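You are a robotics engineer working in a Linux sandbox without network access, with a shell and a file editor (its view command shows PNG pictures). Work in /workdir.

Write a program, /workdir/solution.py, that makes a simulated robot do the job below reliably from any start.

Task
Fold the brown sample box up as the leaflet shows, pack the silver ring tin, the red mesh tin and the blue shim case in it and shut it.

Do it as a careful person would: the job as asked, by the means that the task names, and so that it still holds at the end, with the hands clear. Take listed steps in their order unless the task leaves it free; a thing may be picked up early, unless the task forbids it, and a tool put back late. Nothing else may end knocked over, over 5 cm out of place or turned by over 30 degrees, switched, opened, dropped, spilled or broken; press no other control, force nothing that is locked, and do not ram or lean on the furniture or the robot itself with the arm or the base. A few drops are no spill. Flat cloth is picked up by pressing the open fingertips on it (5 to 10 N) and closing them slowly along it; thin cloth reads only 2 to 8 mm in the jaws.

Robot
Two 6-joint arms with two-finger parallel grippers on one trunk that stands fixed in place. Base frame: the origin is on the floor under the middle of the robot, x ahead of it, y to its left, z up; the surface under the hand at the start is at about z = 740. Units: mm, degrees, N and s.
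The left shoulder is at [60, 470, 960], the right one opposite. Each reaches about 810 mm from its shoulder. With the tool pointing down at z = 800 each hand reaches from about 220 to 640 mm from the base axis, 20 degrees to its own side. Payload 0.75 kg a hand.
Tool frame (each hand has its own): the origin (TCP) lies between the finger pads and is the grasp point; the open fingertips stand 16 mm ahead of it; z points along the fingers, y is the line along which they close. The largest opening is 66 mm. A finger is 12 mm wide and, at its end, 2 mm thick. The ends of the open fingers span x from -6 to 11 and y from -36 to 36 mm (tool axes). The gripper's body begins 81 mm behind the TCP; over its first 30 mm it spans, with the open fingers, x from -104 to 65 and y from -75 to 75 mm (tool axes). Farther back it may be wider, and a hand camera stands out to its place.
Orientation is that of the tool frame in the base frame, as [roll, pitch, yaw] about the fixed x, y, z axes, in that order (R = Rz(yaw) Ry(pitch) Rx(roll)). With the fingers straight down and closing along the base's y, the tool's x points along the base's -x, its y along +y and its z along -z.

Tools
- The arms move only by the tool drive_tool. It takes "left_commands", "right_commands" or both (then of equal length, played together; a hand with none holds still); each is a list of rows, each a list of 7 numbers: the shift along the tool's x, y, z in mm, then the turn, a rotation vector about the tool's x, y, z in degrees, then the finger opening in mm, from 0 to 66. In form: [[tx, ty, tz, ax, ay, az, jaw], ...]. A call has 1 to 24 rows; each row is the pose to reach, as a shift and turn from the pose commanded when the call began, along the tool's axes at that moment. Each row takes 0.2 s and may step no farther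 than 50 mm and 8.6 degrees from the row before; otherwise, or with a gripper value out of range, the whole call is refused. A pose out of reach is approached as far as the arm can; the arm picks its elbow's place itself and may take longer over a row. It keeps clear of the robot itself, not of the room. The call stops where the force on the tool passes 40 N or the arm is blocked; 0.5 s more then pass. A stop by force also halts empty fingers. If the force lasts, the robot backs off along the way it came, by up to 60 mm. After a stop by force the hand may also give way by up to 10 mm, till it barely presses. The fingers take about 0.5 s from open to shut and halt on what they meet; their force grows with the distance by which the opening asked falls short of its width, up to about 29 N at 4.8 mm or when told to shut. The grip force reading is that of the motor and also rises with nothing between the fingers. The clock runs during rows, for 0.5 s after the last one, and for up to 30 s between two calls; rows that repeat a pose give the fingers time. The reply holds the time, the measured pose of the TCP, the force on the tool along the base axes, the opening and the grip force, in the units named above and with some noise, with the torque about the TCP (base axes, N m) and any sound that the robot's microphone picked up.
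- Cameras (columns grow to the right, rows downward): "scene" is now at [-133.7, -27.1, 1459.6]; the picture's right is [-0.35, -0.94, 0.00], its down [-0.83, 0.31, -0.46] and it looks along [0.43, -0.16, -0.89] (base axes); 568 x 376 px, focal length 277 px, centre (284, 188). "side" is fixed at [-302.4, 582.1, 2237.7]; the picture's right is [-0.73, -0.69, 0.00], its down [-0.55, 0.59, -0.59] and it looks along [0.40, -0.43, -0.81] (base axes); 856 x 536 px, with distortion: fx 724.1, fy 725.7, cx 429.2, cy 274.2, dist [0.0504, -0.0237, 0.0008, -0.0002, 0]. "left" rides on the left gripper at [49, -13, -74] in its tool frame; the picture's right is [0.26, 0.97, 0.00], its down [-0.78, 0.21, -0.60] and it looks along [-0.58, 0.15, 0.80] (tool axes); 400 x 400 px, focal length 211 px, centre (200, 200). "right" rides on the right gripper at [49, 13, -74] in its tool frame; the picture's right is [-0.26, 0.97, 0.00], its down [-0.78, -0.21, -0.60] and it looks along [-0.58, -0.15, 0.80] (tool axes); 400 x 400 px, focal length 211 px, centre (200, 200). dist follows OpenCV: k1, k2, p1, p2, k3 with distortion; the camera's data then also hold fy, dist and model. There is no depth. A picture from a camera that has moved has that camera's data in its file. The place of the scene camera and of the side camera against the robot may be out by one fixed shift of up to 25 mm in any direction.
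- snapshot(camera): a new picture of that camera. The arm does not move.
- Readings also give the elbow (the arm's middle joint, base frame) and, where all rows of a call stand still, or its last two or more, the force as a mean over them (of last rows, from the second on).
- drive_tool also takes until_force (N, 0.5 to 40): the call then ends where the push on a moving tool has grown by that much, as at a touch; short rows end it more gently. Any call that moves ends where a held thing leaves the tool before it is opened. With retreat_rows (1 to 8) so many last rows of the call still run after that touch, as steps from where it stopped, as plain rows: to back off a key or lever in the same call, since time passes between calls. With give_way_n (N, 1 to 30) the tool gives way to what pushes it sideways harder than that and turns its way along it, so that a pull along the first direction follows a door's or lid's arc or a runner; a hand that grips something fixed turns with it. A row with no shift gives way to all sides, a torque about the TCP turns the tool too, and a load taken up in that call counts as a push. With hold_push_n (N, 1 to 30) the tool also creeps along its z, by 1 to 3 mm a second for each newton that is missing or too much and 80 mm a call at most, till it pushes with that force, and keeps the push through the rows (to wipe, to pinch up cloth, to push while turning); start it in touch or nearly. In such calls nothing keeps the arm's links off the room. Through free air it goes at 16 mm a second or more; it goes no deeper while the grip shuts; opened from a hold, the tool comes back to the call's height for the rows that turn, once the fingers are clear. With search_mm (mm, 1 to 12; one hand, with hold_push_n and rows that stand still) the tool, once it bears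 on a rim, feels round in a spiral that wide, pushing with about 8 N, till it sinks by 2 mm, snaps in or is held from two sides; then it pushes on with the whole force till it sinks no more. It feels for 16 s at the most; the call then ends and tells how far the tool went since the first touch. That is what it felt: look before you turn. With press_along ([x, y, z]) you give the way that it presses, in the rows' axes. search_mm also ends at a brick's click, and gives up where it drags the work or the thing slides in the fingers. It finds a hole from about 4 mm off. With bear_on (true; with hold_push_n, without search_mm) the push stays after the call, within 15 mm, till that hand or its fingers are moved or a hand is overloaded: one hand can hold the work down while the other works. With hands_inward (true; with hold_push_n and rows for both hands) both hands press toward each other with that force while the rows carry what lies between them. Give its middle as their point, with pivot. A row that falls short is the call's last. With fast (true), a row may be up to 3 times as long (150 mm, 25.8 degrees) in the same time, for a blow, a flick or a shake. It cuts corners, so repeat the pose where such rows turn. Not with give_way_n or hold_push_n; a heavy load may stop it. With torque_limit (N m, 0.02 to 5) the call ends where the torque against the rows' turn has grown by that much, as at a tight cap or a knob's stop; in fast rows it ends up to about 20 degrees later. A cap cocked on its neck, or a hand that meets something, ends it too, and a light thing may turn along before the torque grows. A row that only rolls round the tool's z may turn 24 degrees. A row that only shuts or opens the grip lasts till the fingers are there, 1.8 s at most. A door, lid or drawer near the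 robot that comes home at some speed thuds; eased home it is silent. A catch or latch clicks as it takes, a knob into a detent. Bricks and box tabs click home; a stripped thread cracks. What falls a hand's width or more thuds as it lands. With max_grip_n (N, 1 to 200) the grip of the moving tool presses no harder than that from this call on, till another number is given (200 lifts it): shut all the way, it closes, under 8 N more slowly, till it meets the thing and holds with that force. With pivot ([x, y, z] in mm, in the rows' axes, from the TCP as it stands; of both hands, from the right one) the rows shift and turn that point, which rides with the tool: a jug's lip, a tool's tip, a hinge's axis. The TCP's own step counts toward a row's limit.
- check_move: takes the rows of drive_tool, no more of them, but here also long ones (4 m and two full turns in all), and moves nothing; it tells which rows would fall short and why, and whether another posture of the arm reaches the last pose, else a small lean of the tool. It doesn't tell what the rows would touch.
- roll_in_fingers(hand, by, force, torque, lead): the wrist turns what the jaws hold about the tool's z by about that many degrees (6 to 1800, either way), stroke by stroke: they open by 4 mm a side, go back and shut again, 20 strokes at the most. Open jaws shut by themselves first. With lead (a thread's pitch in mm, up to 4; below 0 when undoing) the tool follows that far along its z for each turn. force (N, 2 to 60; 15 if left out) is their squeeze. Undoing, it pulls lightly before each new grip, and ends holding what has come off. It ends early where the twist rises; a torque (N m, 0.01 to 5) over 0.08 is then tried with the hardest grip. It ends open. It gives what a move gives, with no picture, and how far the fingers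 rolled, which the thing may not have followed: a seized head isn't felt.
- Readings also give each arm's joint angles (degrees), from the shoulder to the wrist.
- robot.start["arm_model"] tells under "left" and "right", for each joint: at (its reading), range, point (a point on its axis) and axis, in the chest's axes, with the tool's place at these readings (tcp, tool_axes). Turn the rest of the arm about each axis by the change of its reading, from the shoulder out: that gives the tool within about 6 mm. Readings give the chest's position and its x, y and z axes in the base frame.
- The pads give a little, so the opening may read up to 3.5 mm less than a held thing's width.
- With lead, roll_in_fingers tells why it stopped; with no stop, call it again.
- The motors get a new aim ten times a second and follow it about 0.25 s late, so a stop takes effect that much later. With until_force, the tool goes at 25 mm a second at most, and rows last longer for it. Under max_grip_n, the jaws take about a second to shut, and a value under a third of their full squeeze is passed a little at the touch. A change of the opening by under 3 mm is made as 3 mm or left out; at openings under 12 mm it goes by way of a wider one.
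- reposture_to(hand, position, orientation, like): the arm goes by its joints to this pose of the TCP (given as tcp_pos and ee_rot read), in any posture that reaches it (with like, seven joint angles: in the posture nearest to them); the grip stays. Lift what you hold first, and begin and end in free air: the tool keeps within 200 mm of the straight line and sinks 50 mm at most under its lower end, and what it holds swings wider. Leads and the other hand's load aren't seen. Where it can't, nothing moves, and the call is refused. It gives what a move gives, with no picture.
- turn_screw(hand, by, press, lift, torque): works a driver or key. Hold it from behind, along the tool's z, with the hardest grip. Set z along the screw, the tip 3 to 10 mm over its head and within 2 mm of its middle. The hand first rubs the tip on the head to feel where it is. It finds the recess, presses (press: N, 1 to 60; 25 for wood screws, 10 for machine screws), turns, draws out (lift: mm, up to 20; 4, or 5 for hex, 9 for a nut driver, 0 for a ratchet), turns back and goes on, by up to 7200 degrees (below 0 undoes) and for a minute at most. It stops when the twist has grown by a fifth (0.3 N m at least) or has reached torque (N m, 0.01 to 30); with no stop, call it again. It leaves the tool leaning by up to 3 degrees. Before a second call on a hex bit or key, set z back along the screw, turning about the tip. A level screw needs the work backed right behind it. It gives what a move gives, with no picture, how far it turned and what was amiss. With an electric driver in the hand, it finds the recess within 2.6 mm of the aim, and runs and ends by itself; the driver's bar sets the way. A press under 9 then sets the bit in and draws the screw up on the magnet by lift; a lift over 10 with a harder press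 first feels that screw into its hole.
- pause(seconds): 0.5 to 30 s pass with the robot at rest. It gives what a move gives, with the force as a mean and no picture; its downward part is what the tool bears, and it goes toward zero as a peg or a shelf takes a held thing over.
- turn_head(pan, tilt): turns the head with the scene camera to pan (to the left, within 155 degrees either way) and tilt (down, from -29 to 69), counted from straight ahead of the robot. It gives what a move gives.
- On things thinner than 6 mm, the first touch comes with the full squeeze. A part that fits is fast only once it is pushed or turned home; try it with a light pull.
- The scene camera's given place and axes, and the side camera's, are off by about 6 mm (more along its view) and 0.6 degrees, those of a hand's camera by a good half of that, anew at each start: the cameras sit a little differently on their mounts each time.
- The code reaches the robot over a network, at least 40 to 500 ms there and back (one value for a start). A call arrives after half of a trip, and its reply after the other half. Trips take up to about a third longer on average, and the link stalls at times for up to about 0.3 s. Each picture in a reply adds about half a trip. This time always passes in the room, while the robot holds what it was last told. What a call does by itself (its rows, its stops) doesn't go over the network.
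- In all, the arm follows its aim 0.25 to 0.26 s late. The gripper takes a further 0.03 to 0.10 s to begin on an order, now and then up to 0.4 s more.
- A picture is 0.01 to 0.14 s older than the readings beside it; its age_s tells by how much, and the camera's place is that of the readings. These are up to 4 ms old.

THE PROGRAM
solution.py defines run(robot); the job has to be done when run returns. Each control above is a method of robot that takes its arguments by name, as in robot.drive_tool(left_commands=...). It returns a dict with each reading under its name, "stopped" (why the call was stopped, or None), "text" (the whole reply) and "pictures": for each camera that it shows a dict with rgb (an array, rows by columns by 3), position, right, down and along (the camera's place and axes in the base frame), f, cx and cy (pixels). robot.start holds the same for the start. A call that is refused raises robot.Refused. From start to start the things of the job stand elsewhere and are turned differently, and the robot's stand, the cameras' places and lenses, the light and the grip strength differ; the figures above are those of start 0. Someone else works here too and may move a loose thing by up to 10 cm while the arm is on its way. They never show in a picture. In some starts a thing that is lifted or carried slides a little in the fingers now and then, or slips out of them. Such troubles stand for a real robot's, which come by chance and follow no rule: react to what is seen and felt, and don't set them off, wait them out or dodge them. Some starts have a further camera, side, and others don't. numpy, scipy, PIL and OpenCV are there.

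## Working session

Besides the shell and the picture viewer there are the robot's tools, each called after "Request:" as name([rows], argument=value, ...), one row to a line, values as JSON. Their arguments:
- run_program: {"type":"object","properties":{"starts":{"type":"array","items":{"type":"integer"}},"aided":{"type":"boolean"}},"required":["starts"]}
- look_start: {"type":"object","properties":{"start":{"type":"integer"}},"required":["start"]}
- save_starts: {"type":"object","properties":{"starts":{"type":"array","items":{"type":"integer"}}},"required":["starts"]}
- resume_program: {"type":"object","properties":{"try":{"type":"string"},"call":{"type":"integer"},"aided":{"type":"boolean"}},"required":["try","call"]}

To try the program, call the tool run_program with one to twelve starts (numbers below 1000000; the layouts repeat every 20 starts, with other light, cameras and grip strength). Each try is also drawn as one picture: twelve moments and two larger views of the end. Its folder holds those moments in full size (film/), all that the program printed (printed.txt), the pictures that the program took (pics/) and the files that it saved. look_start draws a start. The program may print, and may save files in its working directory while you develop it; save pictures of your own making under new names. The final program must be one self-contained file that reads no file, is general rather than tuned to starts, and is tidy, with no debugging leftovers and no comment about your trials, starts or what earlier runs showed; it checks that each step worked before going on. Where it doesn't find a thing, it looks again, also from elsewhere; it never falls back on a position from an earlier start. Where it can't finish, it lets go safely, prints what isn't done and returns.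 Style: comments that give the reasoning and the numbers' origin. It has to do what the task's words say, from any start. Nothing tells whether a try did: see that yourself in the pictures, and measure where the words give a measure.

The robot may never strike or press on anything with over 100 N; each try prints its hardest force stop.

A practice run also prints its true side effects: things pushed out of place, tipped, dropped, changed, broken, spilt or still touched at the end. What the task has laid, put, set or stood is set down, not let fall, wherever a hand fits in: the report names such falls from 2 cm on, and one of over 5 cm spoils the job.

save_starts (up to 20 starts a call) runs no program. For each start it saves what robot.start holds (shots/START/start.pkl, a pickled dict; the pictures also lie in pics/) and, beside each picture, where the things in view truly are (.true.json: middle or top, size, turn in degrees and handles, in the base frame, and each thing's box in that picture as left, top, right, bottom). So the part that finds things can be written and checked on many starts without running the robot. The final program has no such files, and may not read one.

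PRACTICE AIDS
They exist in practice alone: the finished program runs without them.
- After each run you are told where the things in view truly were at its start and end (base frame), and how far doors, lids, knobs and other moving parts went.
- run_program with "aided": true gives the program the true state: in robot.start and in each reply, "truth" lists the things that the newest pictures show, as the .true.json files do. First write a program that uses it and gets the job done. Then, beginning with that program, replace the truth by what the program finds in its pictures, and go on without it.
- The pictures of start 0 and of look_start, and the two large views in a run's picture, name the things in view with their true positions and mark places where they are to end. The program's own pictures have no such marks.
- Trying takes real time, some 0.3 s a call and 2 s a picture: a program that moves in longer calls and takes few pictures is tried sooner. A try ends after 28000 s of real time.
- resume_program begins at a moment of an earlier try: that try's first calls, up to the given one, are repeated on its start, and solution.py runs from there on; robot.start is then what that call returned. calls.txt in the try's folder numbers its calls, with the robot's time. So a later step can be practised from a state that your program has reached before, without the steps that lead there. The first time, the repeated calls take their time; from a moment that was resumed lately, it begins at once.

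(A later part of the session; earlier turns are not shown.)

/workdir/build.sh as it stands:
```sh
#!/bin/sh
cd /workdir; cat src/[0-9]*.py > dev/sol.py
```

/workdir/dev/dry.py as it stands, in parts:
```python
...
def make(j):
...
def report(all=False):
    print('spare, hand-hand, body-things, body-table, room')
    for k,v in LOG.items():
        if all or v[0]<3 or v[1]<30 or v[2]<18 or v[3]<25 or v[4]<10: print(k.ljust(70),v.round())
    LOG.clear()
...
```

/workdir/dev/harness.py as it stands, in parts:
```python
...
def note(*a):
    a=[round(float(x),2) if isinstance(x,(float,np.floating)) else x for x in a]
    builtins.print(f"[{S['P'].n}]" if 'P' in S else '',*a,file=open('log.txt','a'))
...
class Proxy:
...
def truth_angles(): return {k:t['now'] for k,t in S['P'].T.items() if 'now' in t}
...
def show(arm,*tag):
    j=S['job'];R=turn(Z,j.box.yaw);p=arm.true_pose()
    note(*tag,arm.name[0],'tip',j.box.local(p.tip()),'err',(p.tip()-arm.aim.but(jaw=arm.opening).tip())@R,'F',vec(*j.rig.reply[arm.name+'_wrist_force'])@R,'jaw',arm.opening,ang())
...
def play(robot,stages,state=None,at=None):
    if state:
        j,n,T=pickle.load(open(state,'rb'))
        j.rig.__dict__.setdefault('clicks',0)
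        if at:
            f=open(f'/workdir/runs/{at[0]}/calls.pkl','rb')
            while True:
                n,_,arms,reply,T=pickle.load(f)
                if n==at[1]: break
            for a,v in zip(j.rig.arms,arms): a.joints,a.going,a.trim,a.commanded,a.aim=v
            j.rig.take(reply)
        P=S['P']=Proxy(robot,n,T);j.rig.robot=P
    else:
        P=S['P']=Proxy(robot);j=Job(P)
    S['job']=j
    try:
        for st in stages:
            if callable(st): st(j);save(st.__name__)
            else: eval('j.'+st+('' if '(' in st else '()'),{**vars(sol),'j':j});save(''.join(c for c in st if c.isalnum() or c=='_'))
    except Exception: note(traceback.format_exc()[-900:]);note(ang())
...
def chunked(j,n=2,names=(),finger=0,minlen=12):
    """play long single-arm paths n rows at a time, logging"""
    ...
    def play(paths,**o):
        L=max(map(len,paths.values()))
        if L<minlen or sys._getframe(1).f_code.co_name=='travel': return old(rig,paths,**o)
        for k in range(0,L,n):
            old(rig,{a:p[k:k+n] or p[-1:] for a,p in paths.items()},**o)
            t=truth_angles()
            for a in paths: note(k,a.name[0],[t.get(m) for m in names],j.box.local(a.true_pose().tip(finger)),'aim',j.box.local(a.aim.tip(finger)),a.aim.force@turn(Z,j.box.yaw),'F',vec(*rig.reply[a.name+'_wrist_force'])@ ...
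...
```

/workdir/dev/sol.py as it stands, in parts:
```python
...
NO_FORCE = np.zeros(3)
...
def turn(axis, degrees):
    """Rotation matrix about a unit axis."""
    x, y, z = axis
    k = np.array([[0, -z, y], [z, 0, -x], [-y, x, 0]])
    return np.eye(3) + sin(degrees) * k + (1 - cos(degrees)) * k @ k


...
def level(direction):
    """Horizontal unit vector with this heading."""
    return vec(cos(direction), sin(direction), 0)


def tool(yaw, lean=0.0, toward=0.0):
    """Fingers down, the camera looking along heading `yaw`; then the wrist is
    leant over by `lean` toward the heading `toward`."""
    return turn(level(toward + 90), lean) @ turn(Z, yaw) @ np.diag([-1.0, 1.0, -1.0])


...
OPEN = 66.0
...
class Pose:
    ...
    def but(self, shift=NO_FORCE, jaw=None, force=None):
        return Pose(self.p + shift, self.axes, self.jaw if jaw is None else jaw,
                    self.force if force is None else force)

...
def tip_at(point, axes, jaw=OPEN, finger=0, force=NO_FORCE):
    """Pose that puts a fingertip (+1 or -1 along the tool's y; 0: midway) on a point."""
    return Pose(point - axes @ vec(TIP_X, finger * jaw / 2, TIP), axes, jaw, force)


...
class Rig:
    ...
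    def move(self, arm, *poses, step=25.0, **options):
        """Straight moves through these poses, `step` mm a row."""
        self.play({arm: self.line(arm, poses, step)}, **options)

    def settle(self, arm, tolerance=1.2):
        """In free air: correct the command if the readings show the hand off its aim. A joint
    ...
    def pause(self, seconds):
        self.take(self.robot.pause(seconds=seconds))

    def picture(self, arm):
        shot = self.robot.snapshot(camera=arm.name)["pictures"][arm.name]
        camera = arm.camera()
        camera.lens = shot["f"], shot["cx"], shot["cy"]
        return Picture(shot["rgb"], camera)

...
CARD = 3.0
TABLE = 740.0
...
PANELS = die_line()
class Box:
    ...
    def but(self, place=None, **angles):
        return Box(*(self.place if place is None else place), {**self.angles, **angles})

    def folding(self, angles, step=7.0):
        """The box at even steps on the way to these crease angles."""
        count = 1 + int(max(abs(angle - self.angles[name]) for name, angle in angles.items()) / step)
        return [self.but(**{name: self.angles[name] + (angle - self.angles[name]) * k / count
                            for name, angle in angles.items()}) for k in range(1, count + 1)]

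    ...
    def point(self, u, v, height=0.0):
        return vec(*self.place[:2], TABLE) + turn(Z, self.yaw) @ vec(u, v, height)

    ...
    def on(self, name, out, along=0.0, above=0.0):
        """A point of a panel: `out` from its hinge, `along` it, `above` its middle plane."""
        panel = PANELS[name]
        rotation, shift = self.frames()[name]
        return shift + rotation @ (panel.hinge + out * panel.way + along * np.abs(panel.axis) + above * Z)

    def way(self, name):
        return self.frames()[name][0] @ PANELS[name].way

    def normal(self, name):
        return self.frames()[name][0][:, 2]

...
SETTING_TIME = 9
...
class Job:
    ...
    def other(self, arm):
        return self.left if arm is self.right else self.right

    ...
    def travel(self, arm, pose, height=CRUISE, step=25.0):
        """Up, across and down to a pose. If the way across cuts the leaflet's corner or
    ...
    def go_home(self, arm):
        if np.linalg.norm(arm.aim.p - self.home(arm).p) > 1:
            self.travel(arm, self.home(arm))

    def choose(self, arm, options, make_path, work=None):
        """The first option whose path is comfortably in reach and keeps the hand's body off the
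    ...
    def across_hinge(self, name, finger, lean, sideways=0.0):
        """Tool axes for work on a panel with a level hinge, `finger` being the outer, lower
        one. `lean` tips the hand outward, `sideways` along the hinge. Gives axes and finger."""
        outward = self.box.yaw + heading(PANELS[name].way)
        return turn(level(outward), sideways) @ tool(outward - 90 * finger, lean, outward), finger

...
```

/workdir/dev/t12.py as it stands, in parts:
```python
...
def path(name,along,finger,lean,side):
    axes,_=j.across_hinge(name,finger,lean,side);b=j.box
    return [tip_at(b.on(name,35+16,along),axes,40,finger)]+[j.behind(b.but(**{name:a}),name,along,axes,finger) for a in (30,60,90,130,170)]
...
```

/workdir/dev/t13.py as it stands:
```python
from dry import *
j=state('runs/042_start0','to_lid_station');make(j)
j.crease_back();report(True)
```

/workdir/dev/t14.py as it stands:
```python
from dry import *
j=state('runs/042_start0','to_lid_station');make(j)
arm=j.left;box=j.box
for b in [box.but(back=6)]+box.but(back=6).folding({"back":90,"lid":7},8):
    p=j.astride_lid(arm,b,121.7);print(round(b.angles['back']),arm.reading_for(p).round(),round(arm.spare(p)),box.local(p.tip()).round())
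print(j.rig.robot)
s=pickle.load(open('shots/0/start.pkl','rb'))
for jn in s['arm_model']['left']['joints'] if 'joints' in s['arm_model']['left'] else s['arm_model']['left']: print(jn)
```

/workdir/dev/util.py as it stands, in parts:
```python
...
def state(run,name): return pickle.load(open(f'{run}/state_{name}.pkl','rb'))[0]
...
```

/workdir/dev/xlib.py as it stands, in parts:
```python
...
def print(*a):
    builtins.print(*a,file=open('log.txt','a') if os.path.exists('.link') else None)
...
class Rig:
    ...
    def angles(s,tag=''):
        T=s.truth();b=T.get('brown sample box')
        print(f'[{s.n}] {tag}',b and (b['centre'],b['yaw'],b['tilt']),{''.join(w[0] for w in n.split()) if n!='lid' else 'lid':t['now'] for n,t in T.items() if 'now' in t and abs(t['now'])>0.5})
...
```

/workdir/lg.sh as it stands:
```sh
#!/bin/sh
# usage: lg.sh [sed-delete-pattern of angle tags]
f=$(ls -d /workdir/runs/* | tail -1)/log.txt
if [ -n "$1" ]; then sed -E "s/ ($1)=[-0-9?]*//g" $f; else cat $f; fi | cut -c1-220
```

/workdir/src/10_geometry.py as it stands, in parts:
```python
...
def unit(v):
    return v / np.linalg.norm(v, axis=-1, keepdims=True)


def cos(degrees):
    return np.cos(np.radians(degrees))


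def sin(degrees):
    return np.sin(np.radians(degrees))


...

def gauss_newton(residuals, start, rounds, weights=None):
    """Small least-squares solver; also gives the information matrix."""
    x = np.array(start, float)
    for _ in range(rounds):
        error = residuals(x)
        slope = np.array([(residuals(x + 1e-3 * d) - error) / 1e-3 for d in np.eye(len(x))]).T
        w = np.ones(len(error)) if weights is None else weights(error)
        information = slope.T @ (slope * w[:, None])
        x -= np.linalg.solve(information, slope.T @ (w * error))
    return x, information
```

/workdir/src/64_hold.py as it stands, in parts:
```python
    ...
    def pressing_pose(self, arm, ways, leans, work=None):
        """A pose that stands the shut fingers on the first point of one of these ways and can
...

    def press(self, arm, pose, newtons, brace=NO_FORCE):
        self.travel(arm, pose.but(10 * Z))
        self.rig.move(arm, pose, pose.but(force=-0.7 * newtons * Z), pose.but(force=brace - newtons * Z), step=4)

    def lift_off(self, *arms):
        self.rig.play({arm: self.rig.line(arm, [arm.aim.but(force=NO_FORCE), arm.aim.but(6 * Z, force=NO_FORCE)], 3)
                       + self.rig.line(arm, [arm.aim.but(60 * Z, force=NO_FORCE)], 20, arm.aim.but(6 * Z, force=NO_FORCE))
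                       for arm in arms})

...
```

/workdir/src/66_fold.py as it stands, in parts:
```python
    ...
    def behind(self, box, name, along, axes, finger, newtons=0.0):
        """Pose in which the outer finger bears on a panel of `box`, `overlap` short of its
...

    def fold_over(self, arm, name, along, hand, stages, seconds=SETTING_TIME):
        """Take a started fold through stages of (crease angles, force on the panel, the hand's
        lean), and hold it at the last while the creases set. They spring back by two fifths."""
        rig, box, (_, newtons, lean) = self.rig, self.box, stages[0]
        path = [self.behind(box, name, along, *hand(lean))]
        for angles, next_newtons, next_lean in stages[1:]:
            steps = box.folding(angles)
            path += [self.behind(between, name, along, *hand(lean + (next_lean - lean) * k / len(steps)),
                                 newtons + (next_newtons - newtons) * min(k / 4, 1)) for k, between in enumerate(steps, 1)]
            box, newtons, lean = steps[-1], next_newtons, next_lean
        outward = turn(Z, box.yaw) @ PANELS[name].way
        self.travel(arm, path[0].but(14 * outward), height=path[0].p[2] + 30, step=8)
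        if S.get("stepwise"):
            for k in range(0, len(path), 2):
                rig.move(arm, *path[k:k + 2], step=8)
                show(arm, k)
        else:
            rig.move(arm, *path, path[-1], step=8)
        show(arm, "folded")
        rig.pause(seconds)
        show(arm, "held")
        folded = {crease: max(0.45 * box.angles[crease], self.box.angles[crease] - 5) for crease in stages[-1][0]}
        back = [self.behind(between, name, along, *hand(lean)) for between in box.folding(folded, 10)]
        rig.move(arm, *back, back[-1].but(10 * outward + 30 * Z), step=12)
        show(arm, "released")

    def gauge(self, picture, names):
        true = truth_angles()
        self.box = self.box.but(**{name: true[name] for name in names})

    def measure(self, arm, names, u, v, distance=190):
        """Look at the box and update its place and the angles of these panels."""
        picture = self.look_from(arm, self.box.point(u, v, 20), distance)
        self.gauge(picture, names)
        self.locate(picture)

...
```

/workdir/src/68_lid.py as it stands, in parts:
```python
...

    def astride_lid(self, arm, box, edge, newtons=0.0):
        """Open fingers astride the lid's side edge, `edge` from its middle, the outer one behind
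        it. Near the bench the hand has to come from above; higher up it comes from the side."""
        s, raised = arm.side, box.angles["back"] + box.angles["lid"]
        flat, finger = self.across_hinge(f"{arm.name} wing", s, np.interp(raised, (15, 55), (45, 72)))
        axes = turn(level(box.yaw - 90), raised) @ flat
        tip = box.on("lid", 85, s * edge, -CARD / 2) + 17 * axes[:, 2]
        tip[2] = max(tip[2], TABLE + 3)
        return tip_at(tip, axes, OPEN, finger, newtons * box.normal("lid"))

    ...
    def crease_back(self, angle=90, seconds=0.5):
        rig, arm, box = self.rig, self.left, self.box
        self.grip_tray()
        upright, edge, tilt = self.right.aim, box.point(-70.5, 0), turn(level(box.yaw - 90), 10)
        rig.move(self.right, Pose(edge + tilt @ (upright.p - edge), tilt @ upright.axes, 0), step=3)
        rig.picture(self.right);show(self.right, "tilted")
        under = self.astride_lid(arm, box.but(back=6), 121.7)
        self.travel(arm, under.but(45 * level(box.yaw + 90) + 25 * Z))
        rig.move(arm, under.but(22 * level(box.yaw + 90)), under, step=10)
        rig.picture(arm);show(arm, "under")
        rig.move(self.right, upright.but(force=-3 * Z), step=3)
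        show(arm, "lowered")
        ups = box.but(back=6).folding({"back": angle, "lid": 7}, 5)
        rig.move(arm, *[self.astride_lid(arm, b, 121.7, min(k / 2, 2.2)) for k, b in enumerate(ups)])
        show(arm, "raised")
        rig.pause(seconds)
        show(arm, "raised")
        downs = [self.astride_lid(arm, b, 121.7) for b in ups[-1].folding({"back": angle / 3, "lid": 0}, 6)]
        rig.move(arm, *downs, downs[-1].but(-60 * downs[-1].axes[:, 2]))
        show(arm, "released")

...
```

```bash
cd /workdir && python3 - <<'E'
import re
s=open('src/68_lid.py').read()
s=s.replace("""        axes = turn(level(box.yaw - 90), raised) @ flat
""","""        axes = turn(box.normal("lid"), -s * np.interp(raised, (15, 90), (0, 45))) @ turn(level(box.yaw - 90), raised) @ flat
""")
open('src/68_lid.py','w').write(s)
E
./build.sh; sed -i '/^print(j.rig.robot)/,$d' dev/t14.py; python3 dev/t14.py; python3 dev/t13.py
```

```text
6 [-33.  43.  95. -78.  29.  29.] 21 [196.  86.  26.]
14 [-35.  39. 101. -90.  23.  45.] 15 [191.  86.  42.]
21 [ -35.   36.  106. -106.   26.   69.] 18 [180.  88.  61.]
29 [ -35.   33.  110. -112.   31.   86.] 23 [167.  89.  77.]
37 [ -34.   31.  113. -113.   36.   96.] 28 [152.  92.  91.]
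44 [ -34.   29.  115. -110.   39.  104.] 31 [135.  95. 102.]
52 [ -35.   27.  117. -106.   40.  109.] 32 [117.  98. 110.]
59 [ -39.   23.  120. -107.   33.  116.] 25 [101.  99. 114.]
67 [ -43.   19.  122. -112.   25.  125.] 17 [ 84. 100. 116.]
75 [ -49.   17.  125. -125.   16.  141.] 8 [ 68. 101. 115.]
82 [ -55.   15.  127. -165.   10. -176.] -15 [ 52. 103. 111.]
90 [ -61.   16.  130.  156.   18. -137.] -6 [ 37. 103. 107.]
spare, hand-hand, body-things, body-table, room
grip_tray>travel r                                                     [ 33.  93.  68. 112.   0.]
grip_tray r                                                            [ 33. 152.  68. 112.  10.]
 r                                                                     [ 33. 154.  68. 106.   0.]
travel l                                                               [ 24. 131.  78.  64.  30.]
 l                                                                     [-32.  18.  54.  39.  20.]
```

```bash
cd /workdir && python3 - <<'E'
s=open('src/68_lid.py').read()
a=s.index('        s, raised = arm.side, box.angles["back"]');b=s.index('        tip = box.on("lid", 85')
s=s[:a]+'''        s, finger = arm.side, arm.side
        along = -sin(48) * level(box.yaw + 90 * s) - cos(48) * Z
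        axes = fork_axes(along, -s * finger * np.cross(box.way("lid"), along))
'''+s[b:]
open('src/68_lid.py','w').write(s)
s=open('src/10_geometry.py').read()
s=s.replace('''def gauss_newton(''','''def fork_axes(along, across):
    """Tool axes with the fingers pointing `along` and closing as nearly as may be `across`."""
    x = unit(np.cross(across, along))
    return np.stack([x, np.cross(along, x), along], 1)


def gauss_newton(''')
open('src/10_geometry.py','w').write(s)
E
./build.sh; cat >> dev/t14.py <<'E'
print(j.astride_lid(arm,box,121.7).axes, j.across_hinge('left wing',1,48))
E
python3 dev/t14.py; python3 dev/t13.py
```

```text
6 [ -26.   48.   99.  -87.   38. -133.] 20 [199. 131. -21.]
14 [ -26.   46.  100.  -85.   38. -130.] 22 [200. 131.  -4.]
21 [ -26.   43.  101.  -83.   38. -126.] 25 [198. 130.  14.]
29 [ -27.   40.  102.  -81.   38. -122.] 28 [194. 129.  31.]
37 [ -27.   37.  103.  -80.   37. -117.] 29 [188. 128.  47.]
44 [ -28.   34.  105.  -79.   37. -111.] 29 [180. 126.  63.]
52 [ -29.   32.  107.  -78.   37. -105.] 29 [169. 124.  77.]
59 [-31.  29. 109. -78.  36. -97.] 28 [157. 121.  89.]
67 [-32.  26. 111. -78.  35. -89.] 27 [144. 118. 101.]
75 [-34.  24. 113. -78.  34. -79.] 26 [128. 114. 110.]
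82 [-36.  22. 115. -79.  32. -69.] 24 [111. 110. 117.]
90 [-39.  20. 117. -81.  31. -58.] 23 [ 93. 105. 122.]
[[ 1.   0.1  0.1]
 [ 0.2 -0.7 -0.7]
 [ 0.   0.7 -0.7]] (array([[-1. , -0.1,  0.1],
       [-0.2,  0.7, -0.7],
       [ 0. , -0.7, -0.7]]), 1)
spare, hand-hand, body-things, body-table, room
grip_tray>travel r                                                     [ 33.  93.  68. 112.   0.]
grip_tray r                                                            [ 33. 152.  68. 112.  10.]
 r                                                                     [ 33. 154.  68. 106.   0.]
travel l                                                               [ 14. 150.  74.  11.  30.]
 l                                                                     [ 20.  91.  25. -14.  30.]
```

```bash
cd /workdir && sed -i 's/fork_axes(along, -s \* finger \* np.cross/fork_axes(along, s * finger * np.cross/' src/68_lid.py && ./build.sh; python3 dev/t14.py | head -12; python3 dev/t13.py
cat > solution.py <<'E'
import sys; sys.path.insert(0,'/workdir/dev')
from harness import *
def exp(j):
    chunked(j,4,['back','lid','left wing'],1)
    j.crease_back()
def run(robot): play(robot,[exp],'/workdir/runs/042_start0/state_to_lid_station.pkl')
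E
```

```text
6 [-31.  44.  93. -77.  36.  30.] 24 [194.  87.  27.]
14 [-31.  41.  95. -76.  36.  35.] 27 [188.  87.  44.]
21 [-32.  38.  97. -75.  35.  39.] 27 [179.  88.  60.]
29 [-33.  35. 100. -75.  35.  45.] 27 [167.  89.  76.]
37 [-34.  32. 103. -75.  34.  51.] 26 [154.  90.  89.]
44 [-35.  28. 106. -75.  33.  58.] 25 [138.  92. 101.]
52 [-37.  25. 109. -76.  32.  66.] 24 [121.  94. 110.]
59 [-39.  22. 113. -78.  31.  76.] 23 [102.  97. 116.]
67 [-41.  20. 116. -81.  29.  88.] 21 [ 83. 100. 120.]
75 [-43.  18. 120. -85.  28. 101.] 20 [ 64. 104. 121.]
82 [-45.  16. 123. -90.  26. 116.] 18 [ 45. 108. 119.]
90 [-47.  15. 127. -96.  25. 132.] 17 [ 28. 113. 114.]
spare, hand-hand, body-things, body-table, room
grip_tray>travel r                                                     [ 33.  93.  68. 112.   0.]
grip_tray r                                                            [ 33. 152.  68. 112.  10.]
 r                                                                     [ 33. 154.  68. 106.   0.]
travel l                                                               [ 31. 131.  82.  60.  30.]
 l                                                                     [17. 39. 57. 35. 30.]
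```

Request:
resume_program(try="runs/042_start0", call=325, aided=true)

```text
start 0: the program ran to its end; ended at 1002 s after 21 calls; force stops 0; side effects: sample box front is still touched; sample box inner is still touched; picture: runs/047_start0/film.png
truly, at the start (base frame, mm): brown sample box middle [336.0, -141.0, 741.0], turned -76.0 degrees; silver ring tin middle [269.0, 116.0, 749.0], turned -93.0 degrees; brown sample box inside top [338.0, -141.0, 743.0], turned -76.0 degrees; red mesh tin middle [301.0, -361.0, 749.0], turned -104.0 degrees; blue shim case middle [430.0, 79.0, 749.0], turned -66.0 degrees; brown sample box left back ear middle [398.0, -10.0, 741.0], turned to 0.0 degrees (shut 90.0, open 0.0); brown sample box left side middle [310.0, -31.0, 741.0], turned to 0.0 degrees (shut 90.0, open 0.0); brown sample box left lid wing middle [486.0, 1.0, 741.0], turned to 0.0 degrees (shut 90.0, open 0.0); brown sample box left front ear middle [220.0, -53.0, 741.0], turned to -0.0 degrees (shut 90.0, open 0.0); brown sample box back wall middle [425.0, -120.0, 741.0], turned to -0.0 degrees (shut 90.0, open 0.0); brown sample box right side middle [363.0, -251.0, 741.0], turned to 0.0 degrees (shut 90.0, open 0.0); brown sample box right back ear middle [450.0, -230.0, 741.0], turned to 0.0 degrees (shut 90.0, open 0.0); brown sample box lid middle [508.0, -100.0, 741.0], turned to -0.0 degrees (shut 90.0, open 0.0); brown sample box right front ear middle [272.0, -273.0, 741.0], turned to -0.0 degrees (shut 90.0, open 0.0); brown sample box front wall middle [248.0, -162.0, 741.0], turned to -0.0 degrees (shut 90.0, open 0.0); brown sample box wall top middle [224.0, -168.0, 741.0], turned to -0.0 degrees (shut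 90.0, open 0.0)
truly, at the end (base frame, mm): brown sample box middle [298.0, -29.0, 741.0], turned -80.0 degrees; silver ring tin middle [255.0, 152.0, 749.0], turned -48.0 degrees; brown sample box inside top [299.0, -29.0, 743.0], turned -80.0 degrees; red mesh tin middle [301.0, -361.0, 749.0], turned -104.0 degrees; blue shim case middle [345.0, 144.0, 749.0], turned -91.0 degrees; brown sample box wall top middle [232.0, -40.0, 785.0], turned to 89.5 degrees (shut 90.0, open 0.0); brown sample box inner wall middle [236.0, -39.0, 763.0], turned to 91.1 degrees (shut 90.0, open 0.0); brown sample box front wall middle [229.0, -40.0, 763.0], turned to 89.4 degrees (shut 90.0, open 0.0); brown sample box left lid wing middle [432.0, 98.0, 812.0], turned to 1.5 degrees (shut 90.0, open 0.0); brown sample box right side middle [313.0, -119.0, 763.0], turned to 89.1 degrees (shut 90.0, open 0.0); brown sample box left side middle [282.0, 62.0, 763.0], turned to 89.1 degrees (shut 90.0, open 0.0); brown sample box right back ear middle [376.0, -84.0, 763.0], turned to 84.5 degrees (shut 90.0, open 0.0); brown sample box lid flap middle [508.0, 7.0, 862.0], turned to 0.0 degrees (shut 90.0, open 0.0); brown sample box lid middle [447.0, -4.0, 810.0], turned to 0.6 degrees (shut 90.0, open 0.0); brown sample box back wall middle [382.0, -15.0, 755.0], turned to 39.3 degrees (shut 90.0, open 0.0); brown sample box left back ear middle [353.0, 49.0, 763.0], turned to 84.5 degrees (shut 90.0, open 0.0)
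truly, parts that move: brown sample box left back ear turns from 90 (shut) to 0 (open) degrees: 0 at the start, 0 to 89.4 on the way, 84.5 at the end; brown sample box left side turns from 90 (shut) to 0 (open) degrees: 0 at the start, 0 to 89.1 on the way, 89.1 at the end; brown sample box left lid wing turns from 90 (shut) to 0 (open) degrees: 0 at the start, 0 to 5 on the way, 1.5 at the end; brown sample box left front ear turns from 90 (shut) to 0 (open) degrees: -0 at the start, -0 to -0 on the way, -0 at the end; brown sample box back wall turns from 90 (shut) to 0 (open) degrees: -0 at the start, -0.6 to 88.6 on the way, 39.3 at the end; brown sample box right side turns from 90 (shut) to 0 (open) degrees: 0 at the start, 0 to 89.1 on the way, 89.1 at the end; brown sample box right back ear turns from 90 (shut) to 0 (open) degrees: 0 at the start, 0 to 89.4 on the way, 84.5 at the end; brown sample box lid turns from 90 (shut) to 0 (open) degrees: -0 at the start, -0 to 11.4 on the way, 0.6 at the end
```

```bash
cd /workdir && ./lg.sh 'lfe|rfe|ls|rs|front|inner|top'
```

```text
[329] tilted r tip [-71.6 -16.1  24.8] err [-1.3 -1.1 -1.6] F [ 4.6  7.4 -2.4] jaw 8.7 T[296, -30, 752] 9 t9 lbe=84 rbe=84
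[332] under l tip [199.8  93.   26. ] err [ 5.6  5.9 -1.4] F [-7.1 11.6  8. ] jaw 65.9 T[296, -31, 752] 9 t9 lbe=84 rbe=84
[333] lowered l tip [199.5  91.1  26.3] err [ 5.3  4.1 -1.1] F [-4.7  7.9  6.1] jaw 65.9 T[297, -30, 742] 9 t0 back=3 lbe=84 lid=2 rbe=84
[334] 0 l [12.5, 8.8, 3.4] [185.5 111.8  42. ] aim [184.2 109.1  46.7] [-0.7  0.   1.3] F [ 8.  -5.5 -6.4] 65.9
[335] 4 l [31.6, 11.4, 5.0] [156.8 110.   80.1] aim [156.5 109.1  83.9] [-1.7 -0.   1.4] F [ 8.  -4.8 -4.3] 65.9
[336] 8 l [55.3, 11.2, 4.9] [115.8 108.9 106.3] aim [117.4 109.1 108.8] [-2.1 -0.   0.7] F [ 7.3 -4.9 -2.8] 65.9
[337] 12 l [68.1, 10.4, 4.9] [ 91.7 108.3 113.5] aim [ 95.1 109.1 115.5] [-2.2  0.   0.3] F [ 7.4 -4.5 -2.1] 65.9
[338] 16 l [81.0, 9.7, 3.2] [ 68.5 107.8 116.3] aim [ 72.  109.1 118.1] [-2.2  0.  -0.1] F [ 5.9 -4.7 -2.9] 65.9
[339] 20 l [88.0, 9.2, 3.1] [ 55.8 108.  115.9] aim [ 60.3 109.1 117.8] [-2.2 -0.  -0.3] F [ 5.5 -6.2 -4. ] 65.9
[339] raised l tip [ 23.3 111.9 112.3] err [-4.5 -0.8 -1.4] F [ 5.5 -6.2 -4. ] jaw 65.9 T[297, -30, 744] 9 t2 back=88 lbe=89 lw=3 lid=9 rbe=89
[340] raised l tip [ 22.7 112.1 112.1] err [-5.  -0.6 -1.6] F [ 4.6 -4.  -3.6] jaw 65.9 T[297, -29, 744] 10 t2 back=89 lbe=89 lw=3 lid=9 rbe=89
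[341] 0 l [75.1, 5.4, 2.5] [ 87.  110.7 113.3] aim [ 86.5 109.1 117. ] [0. 0. 0.] F [-3.1  5.4  1.1] 65.9
[342] 4 l [64.4, 3.9, 2.4] [112.3 110.1 106.9] aim [112.  109.1 110.8] [0. 0. 0.] F [-5.5  5.3  0.3] 65.9
[343] 8 l [54.0, 2.5, 2.3] [135.8 110.2  95.9] aim [135.7 109.1  99.6] [0. 0. 0.] F [-6.1  5.9  1.8] 65.9
[344] 12 l [39.3, 0.6, 1.5] [165.6 110.1  72.2] aim [165.8 109.1  74.3] [0. 0. 0.] F [-6.7  6.   2.1] 65.9
[345] 16 l [39.3, 0.6, 1.5] [180.7 138.2  75.8] aim [180.9 138.8  79.6] [0. 0. 0.] F [ 6.2 -5.4 -4.8] 65.9
[346] 20 l [39.3, 0.6, 1.5] [181.  153.4  89.6] aim [180.9 153.7  93. ] [0. 0. 0.] F [ 6.  -5.  -4.9] 65.9
[346] released l tip [168.  133.1 112.1] err [ 0.1 -0.2 -3.5] F [ 6.  -5.  -4.9] jaw 65.9 T[297, -29, 741] 10 t0 back=39 lbe=84 rbe=84
[346] === saved exp call 346 t 1001.6 T[297, -29, 741] 10 t0 back=39 lbe=84 rbe=84
```

```bash
cd /workdir
cat > solution.py <<'E'
import sys; sys.path.insert(0,'/workdir/dev')
from harness import *
def exp(j):
    rig,arm=j.rig,j.left
    j.box=j.box.but(back=39)
    axes=tool(j.box.yaw+90-135,30,j.box.yaw+110)
    def at(a,f=0): 
        b=j.box.but(back=a);return tip_at(b.on('lid',70,35,CARD/2+1),axes,0,force=-f*b.normal('lid'))
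    rig.move(j.right,j.right.aim.but(force=-8*Z))
    a0=39
    for secs in (0.5,3,9,20):
        j.travel(arm,at(a0+6),height=TABLE+150)
        rig.move(arm,*[at(a,2) for a in np.linspace(a0,0,8)],at(0,6),at(0,6));show(arm,'flat')
        rig.pause(secs)
        rig.move(arm,*[at(a) for a in np.linspace(0,45,8)]);rig.picture(arm);show(arm,'up',secs)
        rig.pause(10);show(arm,'later')
        a0=truth_angles()['back']
def run(robot): play(robot,[exp],'/workdir/runs/047_start0/state_exp.pkl')
E
```

```text
(no output)
```

Request:
resume_program(try="runs/047_start0", call=346, aided=true)

```text
start 0: the program ran to its end; ended at 1120 s after 25 calls; force stops 0; side effects: sample box front is still touched; sample box inner is still touched; picture: runs/048_start0/film.png
truly, at the start (base frame, mm): brown sample box middle [336.0, -141.0, 741.0], turned -76.0 degrees; silver ring tin middle [269.0, 116.0, 749.0], turned -93.0 degrees; brown sample box inside top [338.0, -141.0, 743.0], turned -76.0 degrees; red mesh tin middle [301.0, -361.0, 749.0], turned -104.0 degrees; blue shim case middle [430.0, 79.0, 749.0], turned -66.0 degrees; brown sample box left back ear middle [398.0, -10.0, 741.0], turned to 0.0 degrees (shut 90.0, open 0.0); brown sample box left side middle [310.0, -31.0, 741.0], turned to 0.0 degrees (shut 90.0, open 0.0); brown sample box left lid wing middle [486.0, 1.0, 741.0], turned to 0.0 degrees (shut 90.0, open 0.0); brown sample box left front ear middle [220.0, -53.0, 741.0], turned to -0.0 degrees (shut 90.0, open 0.0); brown sample box back wall middle [425.0, -120.0, 741.0], turned to -0.0 degrees (shut 90.0, open 0.0); brown sample box right side middle [363.0, -251.0, 741.0], turned to 0.0 degrees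 (shut 90.0, open 0.0); brown sample box right back ear middle [450.0, -230.0, 741.0], turned to 0.0 degrees (shut 90.0, open 0.0); brown sample box lid middle [508.0, -100.0, 741.0], turned to -0.0 degrees (shut 90.0, open 0.0); brown sample box right front ear middle [272.0, -273.0, 741.0], turned to -0.0 degrees (shut 90.0, open 0.0); brown sample box front wall middle [248.0, -162.0, 741.0], turned to -0.0 degrees (shut 90.0, open 0.0); brown sample box wall top middle [224.0, -168.0, 741.0], turned to -0.0 degrees (shut 90.0, open 0.0)
truly, at the end (base frame, mm): brown sample box middle [299.0, -29.0, 741.0], turned -81.0 degrees; silver ring tin middle [255.0, 152.0, 749.0], turned -48.0 degrees; brown sample box inside top [301.0, -29.0, 743.0], turned -81.0 degrees; red mesh tin middle [301.0, -361.0, 749.0], turned -104.0 degrees; blue shim case middle [345.0, 144.0, 749.0], turned -91.0 degrees; brown sample box wall top middle [234.0, -39.0, 785.0], turned to 89.6 degrees (shut 90.0, open 0.0); brown sample box front wall middle [231.0, -40.0, 763.0], turned to 89.9 degrees (shut 90.0, open 0.0); brown sample box lid middle [473.0, -2.0, 751.0], turned to -0.2 degrees (shut 90.0, open 0.0); brown sample box right side middle [313.0, -120.0, 763.0], turned to 89.1 degrees (shut 90.0, open 0.0); brown sample box left lid wing middle [460.0, 100.0, 751.0], turned to 1.4 degrees (shut 90.0, open 0.0); brown sample box left back ear middle [356.0, 48.0, 763.0], turned to 84.3 degrees (shut 90.0, open 0.0); brown sample box back wall middle [389.0, -15.0, 743.0], turned to 5.0 degrees (shut 90.0, open 0.0); brown sample box left side middle [285.0, 62.0, 763.0], turned to 89.1 degrees (shut 90.0, open 0.0); brown sample box lid flap middle [553.0, 10.0, 757.0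], turned to 0.7 degrees (shut 90.0, open 0.0); brown sample box right back ear middle [377.0, -86.0, 763.0], turned to 84.3 degrees (shut 90.0, open 0.0); brown sample box right lid wing middle [492.0, -104.0, 751.0], turned to 0.0 degrees (shut 90.0, open 0.0)
truly, parts that move: brown sample box left back ear turns from 90 (shut) to 0 (open) degrees: 0 at the start, 0 to 89.4 on the way, 84.3 at the end; brown sample box left side turns from 90 (shut) to 0 (open) degrees: 0 at the start, 0 to 89.1 on the way, 89.1 at the end; brown sample box left lid wing turns from 90 (shut) to 0 (open) degrees: 0 at the start, 0 to 5 on the way, 1.4 at the end; brown sample box left front ear turns from 90 (shut) to 0 (open) degrees: -0 at the start, -0 to -0 on the way, -0 at the end; brown sample box back wall turns from 90 (shut) to 0 (open) degrees: -0 at the start, -0.6 to 88.6 on the way, 5 at the end; brown sample box right side turns from 90 (shut) to 0 (open) degrees: 0 at the start, 0 to 89.1 on the way, 89.1 at the end; brown sample box right back ear turns from 90 (shut) to 0 (open) degrees: 0 at the start, 0 to 89.4 on the way, 84.3 at the end; brown sample box lid turns from 90 (shut) to 0 (open) degrees: -0 at the start, -0.4 to 11.4 on the way, -0.2 at the end
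```

```bash
cd /workdir && ./lg.sh 'lfe|rfe|ls|rs|front|inner|top|lbe|rbe'
```

```text
[349] flat l tip [180.9  34.9   5.3] err [-1.4 -0.1  1.3] F [-6.4  7.9 12.7] jaw 0.0 T[298, -29, 741] 9 t0
[352] up 0.5 l tip [147.1  34.8  78.3] err [-0.3 -0.2 -5. ] F [ 6.  -9.  -3.8] jaw 0.0 T[298, -29, 741] 9 t0 back=6
[353] later l tip [146.1  35.8  79.4] err [-1.3  0.8 -3.8] F [ 3.2 -4.7 -2.6] jaw 0.0 T[298, -29, 741] 9 t0 back=6
[355] flat l tip [181.4  33.8   5.4] err [-0.9 -1.2  1.4] F [-2.6  3.2 11.1] jaw 0.0 T[298, -29, 741] 9 t0
[358] up 3 l tip [147.3  34.5  79.3] err [-0.2 -0.5 -4. ] F [ 6.4 -8.2 -3.3] jaw 0.0 T[298, -29, 741] 9 t0 back=5
[359] later l tip [146.1  35.3  79.8] err [-1.3  0.3 -3.5] F [ 4.9 -5.5 -3.2] jaw 0.0 T[298, -29, 741] 9 t0 back=5
[361] flat l tip [181.5  34.    5.5] err [-0.8 -1.   1.5] F [-2.7  1.  11.7] jaw 0.0 T[299, -29, 741] 9 t0
[364] up 9 l tip [147.3  35.   80. ] err [-0.1 -0.  -3.3] F [ 6.7 -8.2 -3.7] jaw 0.0 T[299, -29, 741] 9 t0 back=5
[365] later l tip [146.   35.9  80.7] err [-1.4  0.9 -2.6] F [ 4.5 -5.7 -2.4] jaw 0.0 T[299, -29, 741] 9 t0 back=5
[367] flat l tip [181.6  34.1   5.4] err [-0.7 -0.9  1.4] F [-7.5  9.2 13.4] jaw 0.0 T[299, -29, 741] 9 t0
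[370] up 20 l tip [149.1  35.2  79.3] err [ 1.7  0.2 -4. ] F [ 7.  -8.2 -4.2] jaw 0.0 T[299, -29, 741] 9 t0 back=5
[371] later l tip [147.9  35.9  80.1] err [ 0.5  0.9 -3.2] F [ 4.6 -4.1 -3.7] jaw 0.0 T[299, -29, 741] 9 t0 back=5
[371] === saved exp call 371 t 1119.4 T[299, -29, 741] 9 t0 back=5
```

```bash
cd /workdir
python3 - <<'E'
s=open('src/66_fold.py').read()
a=s.index('    def fold_over(');b=s.index('    def gauge(')
s=s[:a]+'''    def fold_over(self, arm, name, along, hand, stages, seconds=SETTING_TIME, pin=None):
        """Take a started fold through stages of (crease angles, force on the panel, the hand's
        lean), and hold it at the last while the creases set. They spring back by two fifths.
        `pin` is what holds the box down, if that has to wait until the finger is in place."""
        rig, box, (_, newtons, lean) = self.rig, self.box, stages[0]
        path = [self.behind(box, name, along, *hand(lean))]
        for angles, next_newtons, next_lean in stages[1:]:
            steps = box.folding(angles)
            path += [self.behind(between, name, along, *hand(lean + (next_lean - lean) * k / len(steps)),
                                 newtons + (next_newtons - newtons) * min(k / 4, 1)) for k, between in enumerate(steps, 1)]
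            box, newtons, lean = steps[-1], next_newtons, next_lean
        outward = turn(Z, box.yaw) @ PANELS[name].way
        self.travel(arm, path[0].but((32 if pin else 14) * outward), height=path[0].p[2] + (60 if pin else 30), step=8)
        if pin:
            rig.move(arm, path[0], path[0], step=8)
            rig.settle(arm)
            show(arm, "under")
            pin()
            show(arm, "pinned")
        rig.move(arm, *path, path[-1], step=8)
        show(arm, "folded")
        rig.pause(seconds)
        show(arm, "held")
        folded = {crease: max(0.45 * box.angles[crease], self.box.angles[crease] - 5) for crease in stages[-1][0]}
        back = [self.behind(between, name, along, *hand(lean)) for between in box.folding(folded, 10)]
        rig.move(arm, *back, back[-1].but(10 * outward + 30 * Z), step=12)
        show(arm, "released")

'''+s[b:]
open('src/66_fold.py','w').write(s)
s=open('src/64_hold.py').read()
s=s.replace('''    def press(self, arm, pose, newtons, brace=NO_FORCE):
        self.travel(arm, pose.but(10 * Z))''','''    def press(self, arm, pose, newtons, brace=NO_FORCE, above=10):
        self.travel(arm, pose.but(above * Z))''')
open('src/64_hold.py','w').write(s)
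s=open('src/68_lid.py').read()
s=s.replace("def astride_lid(self, arm, box, edge, newtons=0.0):","def astride_lid(self, arm, box, edge, newtons=0.0, jaw=OPEN):").replace("tip_at(tip, axes, OPEN, finger","tip_at(tip, axes, jaw, finger")
a=s.index('        downs = [self.astride_lid');
s=s[:a]+'''        downs = [self.astride_lid(arm, b, 121.7, np.interp(b.angles["back"], (30, 50), (-1.5, 0)), 22)
                 for b in ups[-1].folding({"back": 8, "lid": 0}, 6)]
        rig.move(arm, *downs, downs[-1])
        show(arm, "laid back")
        free = self.astride_lid(arm, box.but(back=8), 121.7, 0, 50)
        rig.move(arm, free, free, free, free.but(40 * level(box.yaw + 90) + 10 * Z))
        show(arm, "released")
        self.release_tray()

    def release_tray(self):
        arm = self.right
        self.rig.move(arm, *[arm.aim.but(jaw=40, force=NO_FORCE)] * 3, arm.aim.but(40 * Z, 40, NO_FORCE), step=12)

    def fold_wing(self, arm):
        name, s, holder = f"{arm.name} wing", arm.side, self.other(arm)
        self.go_home(holder)
        (lean, finger, sideways), work = self.choose(
            arm, product((48, 42, 35, 28), (s, -s), (0, 10, 20)), lambda lean, finger, sideways: [
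                self.behind(self.box.but(**{name: a}), name, 0, *self.across_hinge(name, finger, lean, sideways))
                for a in (25, 60, 110, 160)])
        note(name, lean, finger, sideways)
        hand = partial(self.across_hinge, name, finger, sideways=sideways)
        pose = self.pressing_pose(holder, [[self.box.point(u, 5 * s, CARD)] for u in (180, 165)], (25, 32, 40), work)
        self.box = self.box.but(**{name: 25})
        self.fold_over(arm, name, 0, hand, [({}, 0, lean), ({name: 157}, 9, lean)],
                       pin=partial(self.press, holder, pose, 28, 6 * level(self.box.yaw + 90 * s), 42))
        self.lift_off(holder)
        self.go_home(holder)
        self.measure(arm, [name], 185, 90 * s)

    def wings(self):
        for arm in (self.left, self.right):
            self.fold_wing(arm)
'''
open('src/68_lid.py','w').write(s)
E
./build.sh; cat > dev/t13.py <<'E'
from dry import *
sol.note=print
j=state('runs/042_start0','to_lid_station');make(j);j.gauge=lambda p,n:setattr(j,'box',j.box.but(**{k:95 for k in n}))
j.crease_back();j.wings();report(True)
E
python3 dev/t13.py
```

```text
left wing 48 1 0
right wing 42 -1 0
spare, hand-hand, body-things, body-table, room
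grip_tray>travel r                                                     [ 33.  93.  68. 112.   0.]
grip_tray r                                                            [ 33. 152.  68. 112.  10.]
 r                                                                     [ 33. 154.  68. 106.   0.]
travel l                                                               [ 31. 131.  82.  60.  30.]
 l                                                                     [17. 39. 49. 22. 30.]
release_tray r                                                         [ 33. 193.  68. 112.   0.]
fold_wing:left wing>go_home>travel r                                   [ 21.  69.  89. 124.  20.]
fold_wing:left wing>fold_over:left wing>travel l                       [ 27. 426.  52.  32.  30.]
fold_wing:left wing>fold_over:left wing l                              [22. 35. 49. 32. 30.]
fold_wing:left wing>fold_over:left wing>press r                        [13. 73. 39. 47. 30.]
fold_wing:left wing>lift_off r                                         [13. 66. 39. 47. 30.]
fold_wing:left wing>measure>look_from l                                [ 14. 277. 100.  94.  30.]
fold_wing:right wing>go_home>travel l                                  [ 19.  68.  91. 124.  30.]
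fold_wing:right wing>fold_over:right wing>travel r                     [ 16. 324.  95.  42. -20.]
fold_wing:right wing>fold_over:right wing r                            [ 12.  35.  56.  42. -10.]
fold_wing:right wing>fold_over:right wing>press l                      [13. 72. 22. 47. 30.]
fold_wing:right wing>lift_off l                                        [13. 69. 22. 47. 30.]
fold_wing:right wing>measure>look_from r                               [ 21. 203. 123. 105.  10.]
```

```bash
cd /workdir && python3 - <<'E'
s=open('src/68_lid.py').read()
s=s.replace('''            arm, product((48, 42, 35, 28), (s, -s), (0, 10, 20)), lambda lean, finger, sideways: [
                self.behind(self.box.but(**{name: a}), name, 0, *self.across_hinge(name, finger, lean, sideways))
                for a in (25, 60, 110, 160)])''','''            arm, product((48, 42, 35, 28), (s, -s), (0, 10, 20)), lambda lean, finger, sideways: [
                self.behind(self.box.but(**{name: a}), name, 0, *self.across_hinge(name, finger, lean, sideways))
                .but(out * level(self.box.yaw + 90 * s)) for a, out in ((25, 30), (25, 0), (60, 0), (110, 0), (160, 0))])''')
open('src/68_lid.py','w').write(s)
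E
./build.sh; python3 dev/t13.py | grep -E "right wing|choose"
cat > solution.py <<'E'
import sys; sys.path.insert(0,'/workdir/dev')
from harness import *
def ch(j): chunked(j,3,['back','lid','left wing','right wing'],1)
def run(robot): play(robot,['crease_back',lambda j:(ch(j),j.fold_wing(j.left))],'/workdir/runs/042_start0/state_to_lid_station.pkl')
E
sed -i "s/if callable(st): st(j);save(st.__name__)/if callable(st): st(j);save(st.__name__.strip('<>'))/" dev/harness.py
```

```text
right wing 28 -1 0
choose pressing_pose 7.550404521440395 [40, 25, -90]
fold_wing:right wing>go_home>travel l                                  [ 19.  55.  78. 108.  30.]
fold_wing:right wing>fold_over:right wing>travel r                     [ 16. 304.  88.  65.  10.]
fold_wing:right wing>fold_over:right wing r                            [11. 31. 68. 65. 30.]
fold_wing:right wing>fold_over:right wing>press l                      [16. 69. 17. 30. 30.]
fold_wing:right wing>lift_off l                                        [16. 64. 17. 30. 30.]
fold_wing:right wing>measure>look_from r                               [ 20. 203. 129. 130.  30.]
```

Request:
resume_program(try="runs/042_start0", call=325, aided=true)

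```text
start 0: the program ran to its end; ended at 1007 s after 15 calls; force stops 1, the hardest at 40 N; side effects: none; picture: runs/049_start0/film.png
truly, at the start (base frame, mm): brown sample box middle [336.0, -141.0, 741.0], turned -76.0 degrees; silver ring tin middle [269.0, 116.0, 749.0], turned -93.0 degrees; brown sample box inside top [338.0, -141.0, 743.0], turned -76.0 degrees; red mesh tin middle [301.0, -361.0, 749.0], turned -104.0 degrees; blue shim case middle [430.0, 79.0, 749.0], turned -66.0 degrees; brown sample box left back ear middle [398.0, -10.0, 741.0], turned to 0.0 degrees (shut 90.0, open 0.0); brown sample box left side middle [310.0, -31.0, 741.0], turned to 0.0 degrees (shut 90.0, open 0.0); brown sample box left lid wing middle [486.0, 1.0, 741.0], turned to 0.0 degrees (shut 90.0, open 0.0); brown sample box left front ear middle [220.0, -53.0, 741.0], turned to -0.0 degrees (shut 90.0, open 0.0); brown sample box back wall middle [425.0, -120.0, 741.0], turned to -0.0 degrees (shut 90.0, open 0.0); brown sample box right side middle [363.0, -251.0, 741.0], turned to 0.0 degrees (shut 90.0, open 0.0); brown sample box right back ear middle [450.0, -230.0, 741.0], turned to 0.0 degrees (shut 90.0, open 0.0); brown sample box lid middle [508.0, -100.0, 741.0], turned to -0.0 degrees (shut 90.0, open 0.0); brown sample box right front ear middle [272.0, -273.0, 741.0], turned to -0.0 degrees (shut 90.0, open 0.0); brown sample box front wall middle [248.0, -162.0, 741.0], turned to -0.0 degrees (shut 90.0, open 0.0); brown sample box wall top middle [224.0, -168.0, 741.0], turned to -0.0 degrees (shut 90.0, open 0.0)
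truly, at the end (base frame, mm): brown sample box middle [297.0, -29.0, 741.0], turned -81.0 degrees; silver ring tin middle [255.0, 152.0, 749.0], turned -48.0 degrees; brown sample box inside top [299.0, -29.0, 743.0], turned -81.0 degrees; red mesh tin middle [301.0, -361.0, 749.0], turned -104.0 degrees; blue shim case middle [345.0, 144.0, 749.0], turned -91.0 degrees; brown sample box left lid wing middle [452.0, 101.0, 773.0], turned to 1.3 degrees (shut 90.0, open 0.0); brown sample box lid middle [467.0, -1.0, 772.0], turned to -2.4 degrees (shut 90.0, open 0.0); brown sample box left back ear middle [353.0, 49.0, 763.0], turned to 84.3 degrees (shut 90.0, open 0.0); brown sample box lid flap middle [544.0, 12.0, 793.0], turned to 0.0 degrees (shut 90.0, open 0.0); brown sample box back wall middle [386.0, -14.0, 748.0], turned to 17.8 degrees (shut 90.0, open 0.0); brown sample box left side middle [282.0, 62.0, 763.0], turned to 89.1 degrees (shut 90.0, open 0.0); brown sample box right back ear middle [375.0, -84.0, 763.0], turned to 84.3 degrees (shut 90.0, open 0.0); brown sample box right lid wing middle [486.0, -102.0, 772.0], turned to 0.0 degrees (shut 90.0, open 0.0); brown sample box right side middle [312.0, -120.0, 763.0], turned to 89.1 degrees (shut 90.0, open 0.0); brown sample box wall top middle [232.0, -40.0, 785.0], turned to 88.5 degrees (shut 90.0, open 0.0); brown sample box front wall middle [229.0, -40.0, 763.0], turned to 89.3 degrees (shut 90.0, open 0.0)
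truly, parts that move: brown sample box left back ear turns from 90 (shut) to 0 (open) degrees: 0 at the start, 0 to 89.4 on the way, 84.3 at the end; brown sample box left side turns from 90 (shut) to 0 (open) degrees: 0 at the start, 0 to 89.1 on the way, 89.1 at the end; brown sample box left lid wing turns from 90 (shut) to 0 (open) degrees: 0 at the start, 0 to 3 on the way, 1.3 at the end; brown sample box left front ear turns from 90 (shut) to 0 (open) degrees: -0 at the start, -0 to -0 on the way, -0 at the end; brown sample box back wall turns from 90 (shut) to 0 (open) degrees: -0 at the start, -0.6 to 88.1 on the way, 17.8 at the end; brown sample box right side turns from 90 (shut) to 0 (open) degrees: 0 at the start, 0 to 89.1 on the way, 89.1 at the end; brown sample box right back ear turns from 90 (shut) to 0 (open) degrees: 0 at the start, 0 to 89.4 on the way, 84.3 at the end; brown sample box lid turns from 90 (shut) to 0 (open) degrees: -0 at the start, -2.8 to 9.2 on the way, -2.4 at the end
```

```bash
cd /workdir && ./lg.sh 'lfe|rfe|ls|rs|front|inner|top|lbe|rbe'
```

```text
[329] tilted r tip [-71.6 -16.1  24.8] err [-1.3 -1.1 -1.6] F [ 4.6  7.4 -2.4] jaw 8.7 T[296, -30, 752] 9 t9
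[332] under l tip [199.7  92.5  26. ] err [ 5.6  5.4 -1.4] F [-6.2  8.1  4.6] jaw 65.9 T[296, -31, 752] 9 t9
[333] lowered l tip [199.3  90.5  26.3] err [ 5.1  3.5 -1.1] F [-4.7  7.8  5.8] jaw 65.9 T[296, -30, 742] 9 t0 back=3 lid=2
[334] raised l tip [ 24.9 111.4 111.9] err [-2.9 -1.3 -1.8] F [ 5.2 -5.7 -3.1] jaw 65.9 T[297, -30, 743] 9 t2 back=88 lw=3 lid=9
[335] raised l tip [ 24.6 111.5 111.9] err [-3.2 -1.2 -1.8] F [ 4.8 -4.9 -2.7] jaw 65.9 T[297, -30, 743] 9 t2 back=88 lw=3 lid=9
[336] laid back l tip [192.7 103.9  10.6] err [-2.4  2.1 -4. ] F [-5.1  4.6  4.1] jaw 22.1 T[297, -29, 741] 10 t0 back=9 lid=-3
[337] released l tip [188.4 125.4  34.8] err [-5.3 -7.  -0.1] F [ 6.3 -7.7 -3.4] jaw 50.1 T[297, -29, 741] 9 t0 back=18 lid=-2
[338] === saved crease_back call 338 t 997.8 T[297, -29, 741] 9 t0 back=18 lid=-2
[339] left wing 48 1 0
[340]   !! drive_tool ['stopped in row 13 (left hand): the force on the tool passed its limit at 40 N (the readings are from after the stop); the commanded pose is now the me']
[340] [0].p[2] + (60 if pin else 30), step=8)
    ~~~~~~~~~~~^^^^^^^^^^^^^^^^^^^^^^^^^^^^^^^^^^^^^^^^^^^^^^^^^^^^^^^^^^^^^^^^^^^^^^^^^^^^^^^^^^^^^^^^^^^^^^^^^^^^
  File "/workdir/dev/sol.py", line 889, in travel
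    rig.play({arm: path + rig.line(arm, across, 40, start) + arm.between(over, pose, step) + [pose]})
    ~~~~~~~~^^^^^^^^^^^^^^^^^^^^^^^^^^^^^^^^^^^^^^^^^^^^^^^^^^^^^^^^^^^^^^^^^^^^^^^^^^^^^^^^^^^^^^^^^
  File "/workdir/dev/harness.py", line 73, in play
    if L<minlen or sys._getframe(1).f_code.co_name=='travel': return old(rig,paths,**o)
                                                                     ~~~^^^^^^^^^^^^^^^
  File "/workdir/dev/sol.py", line 328, in play
    raise Stopped(self.reply["stopped"])
sol.Stopped: stopped in row 13 (left hand): the force on the tool passed its limit at 40 N (the readings are from after the stop); the commanded pose is now the measured one

[340] T[297, -29, 741] 9 t0 back=18 lid=-2
```

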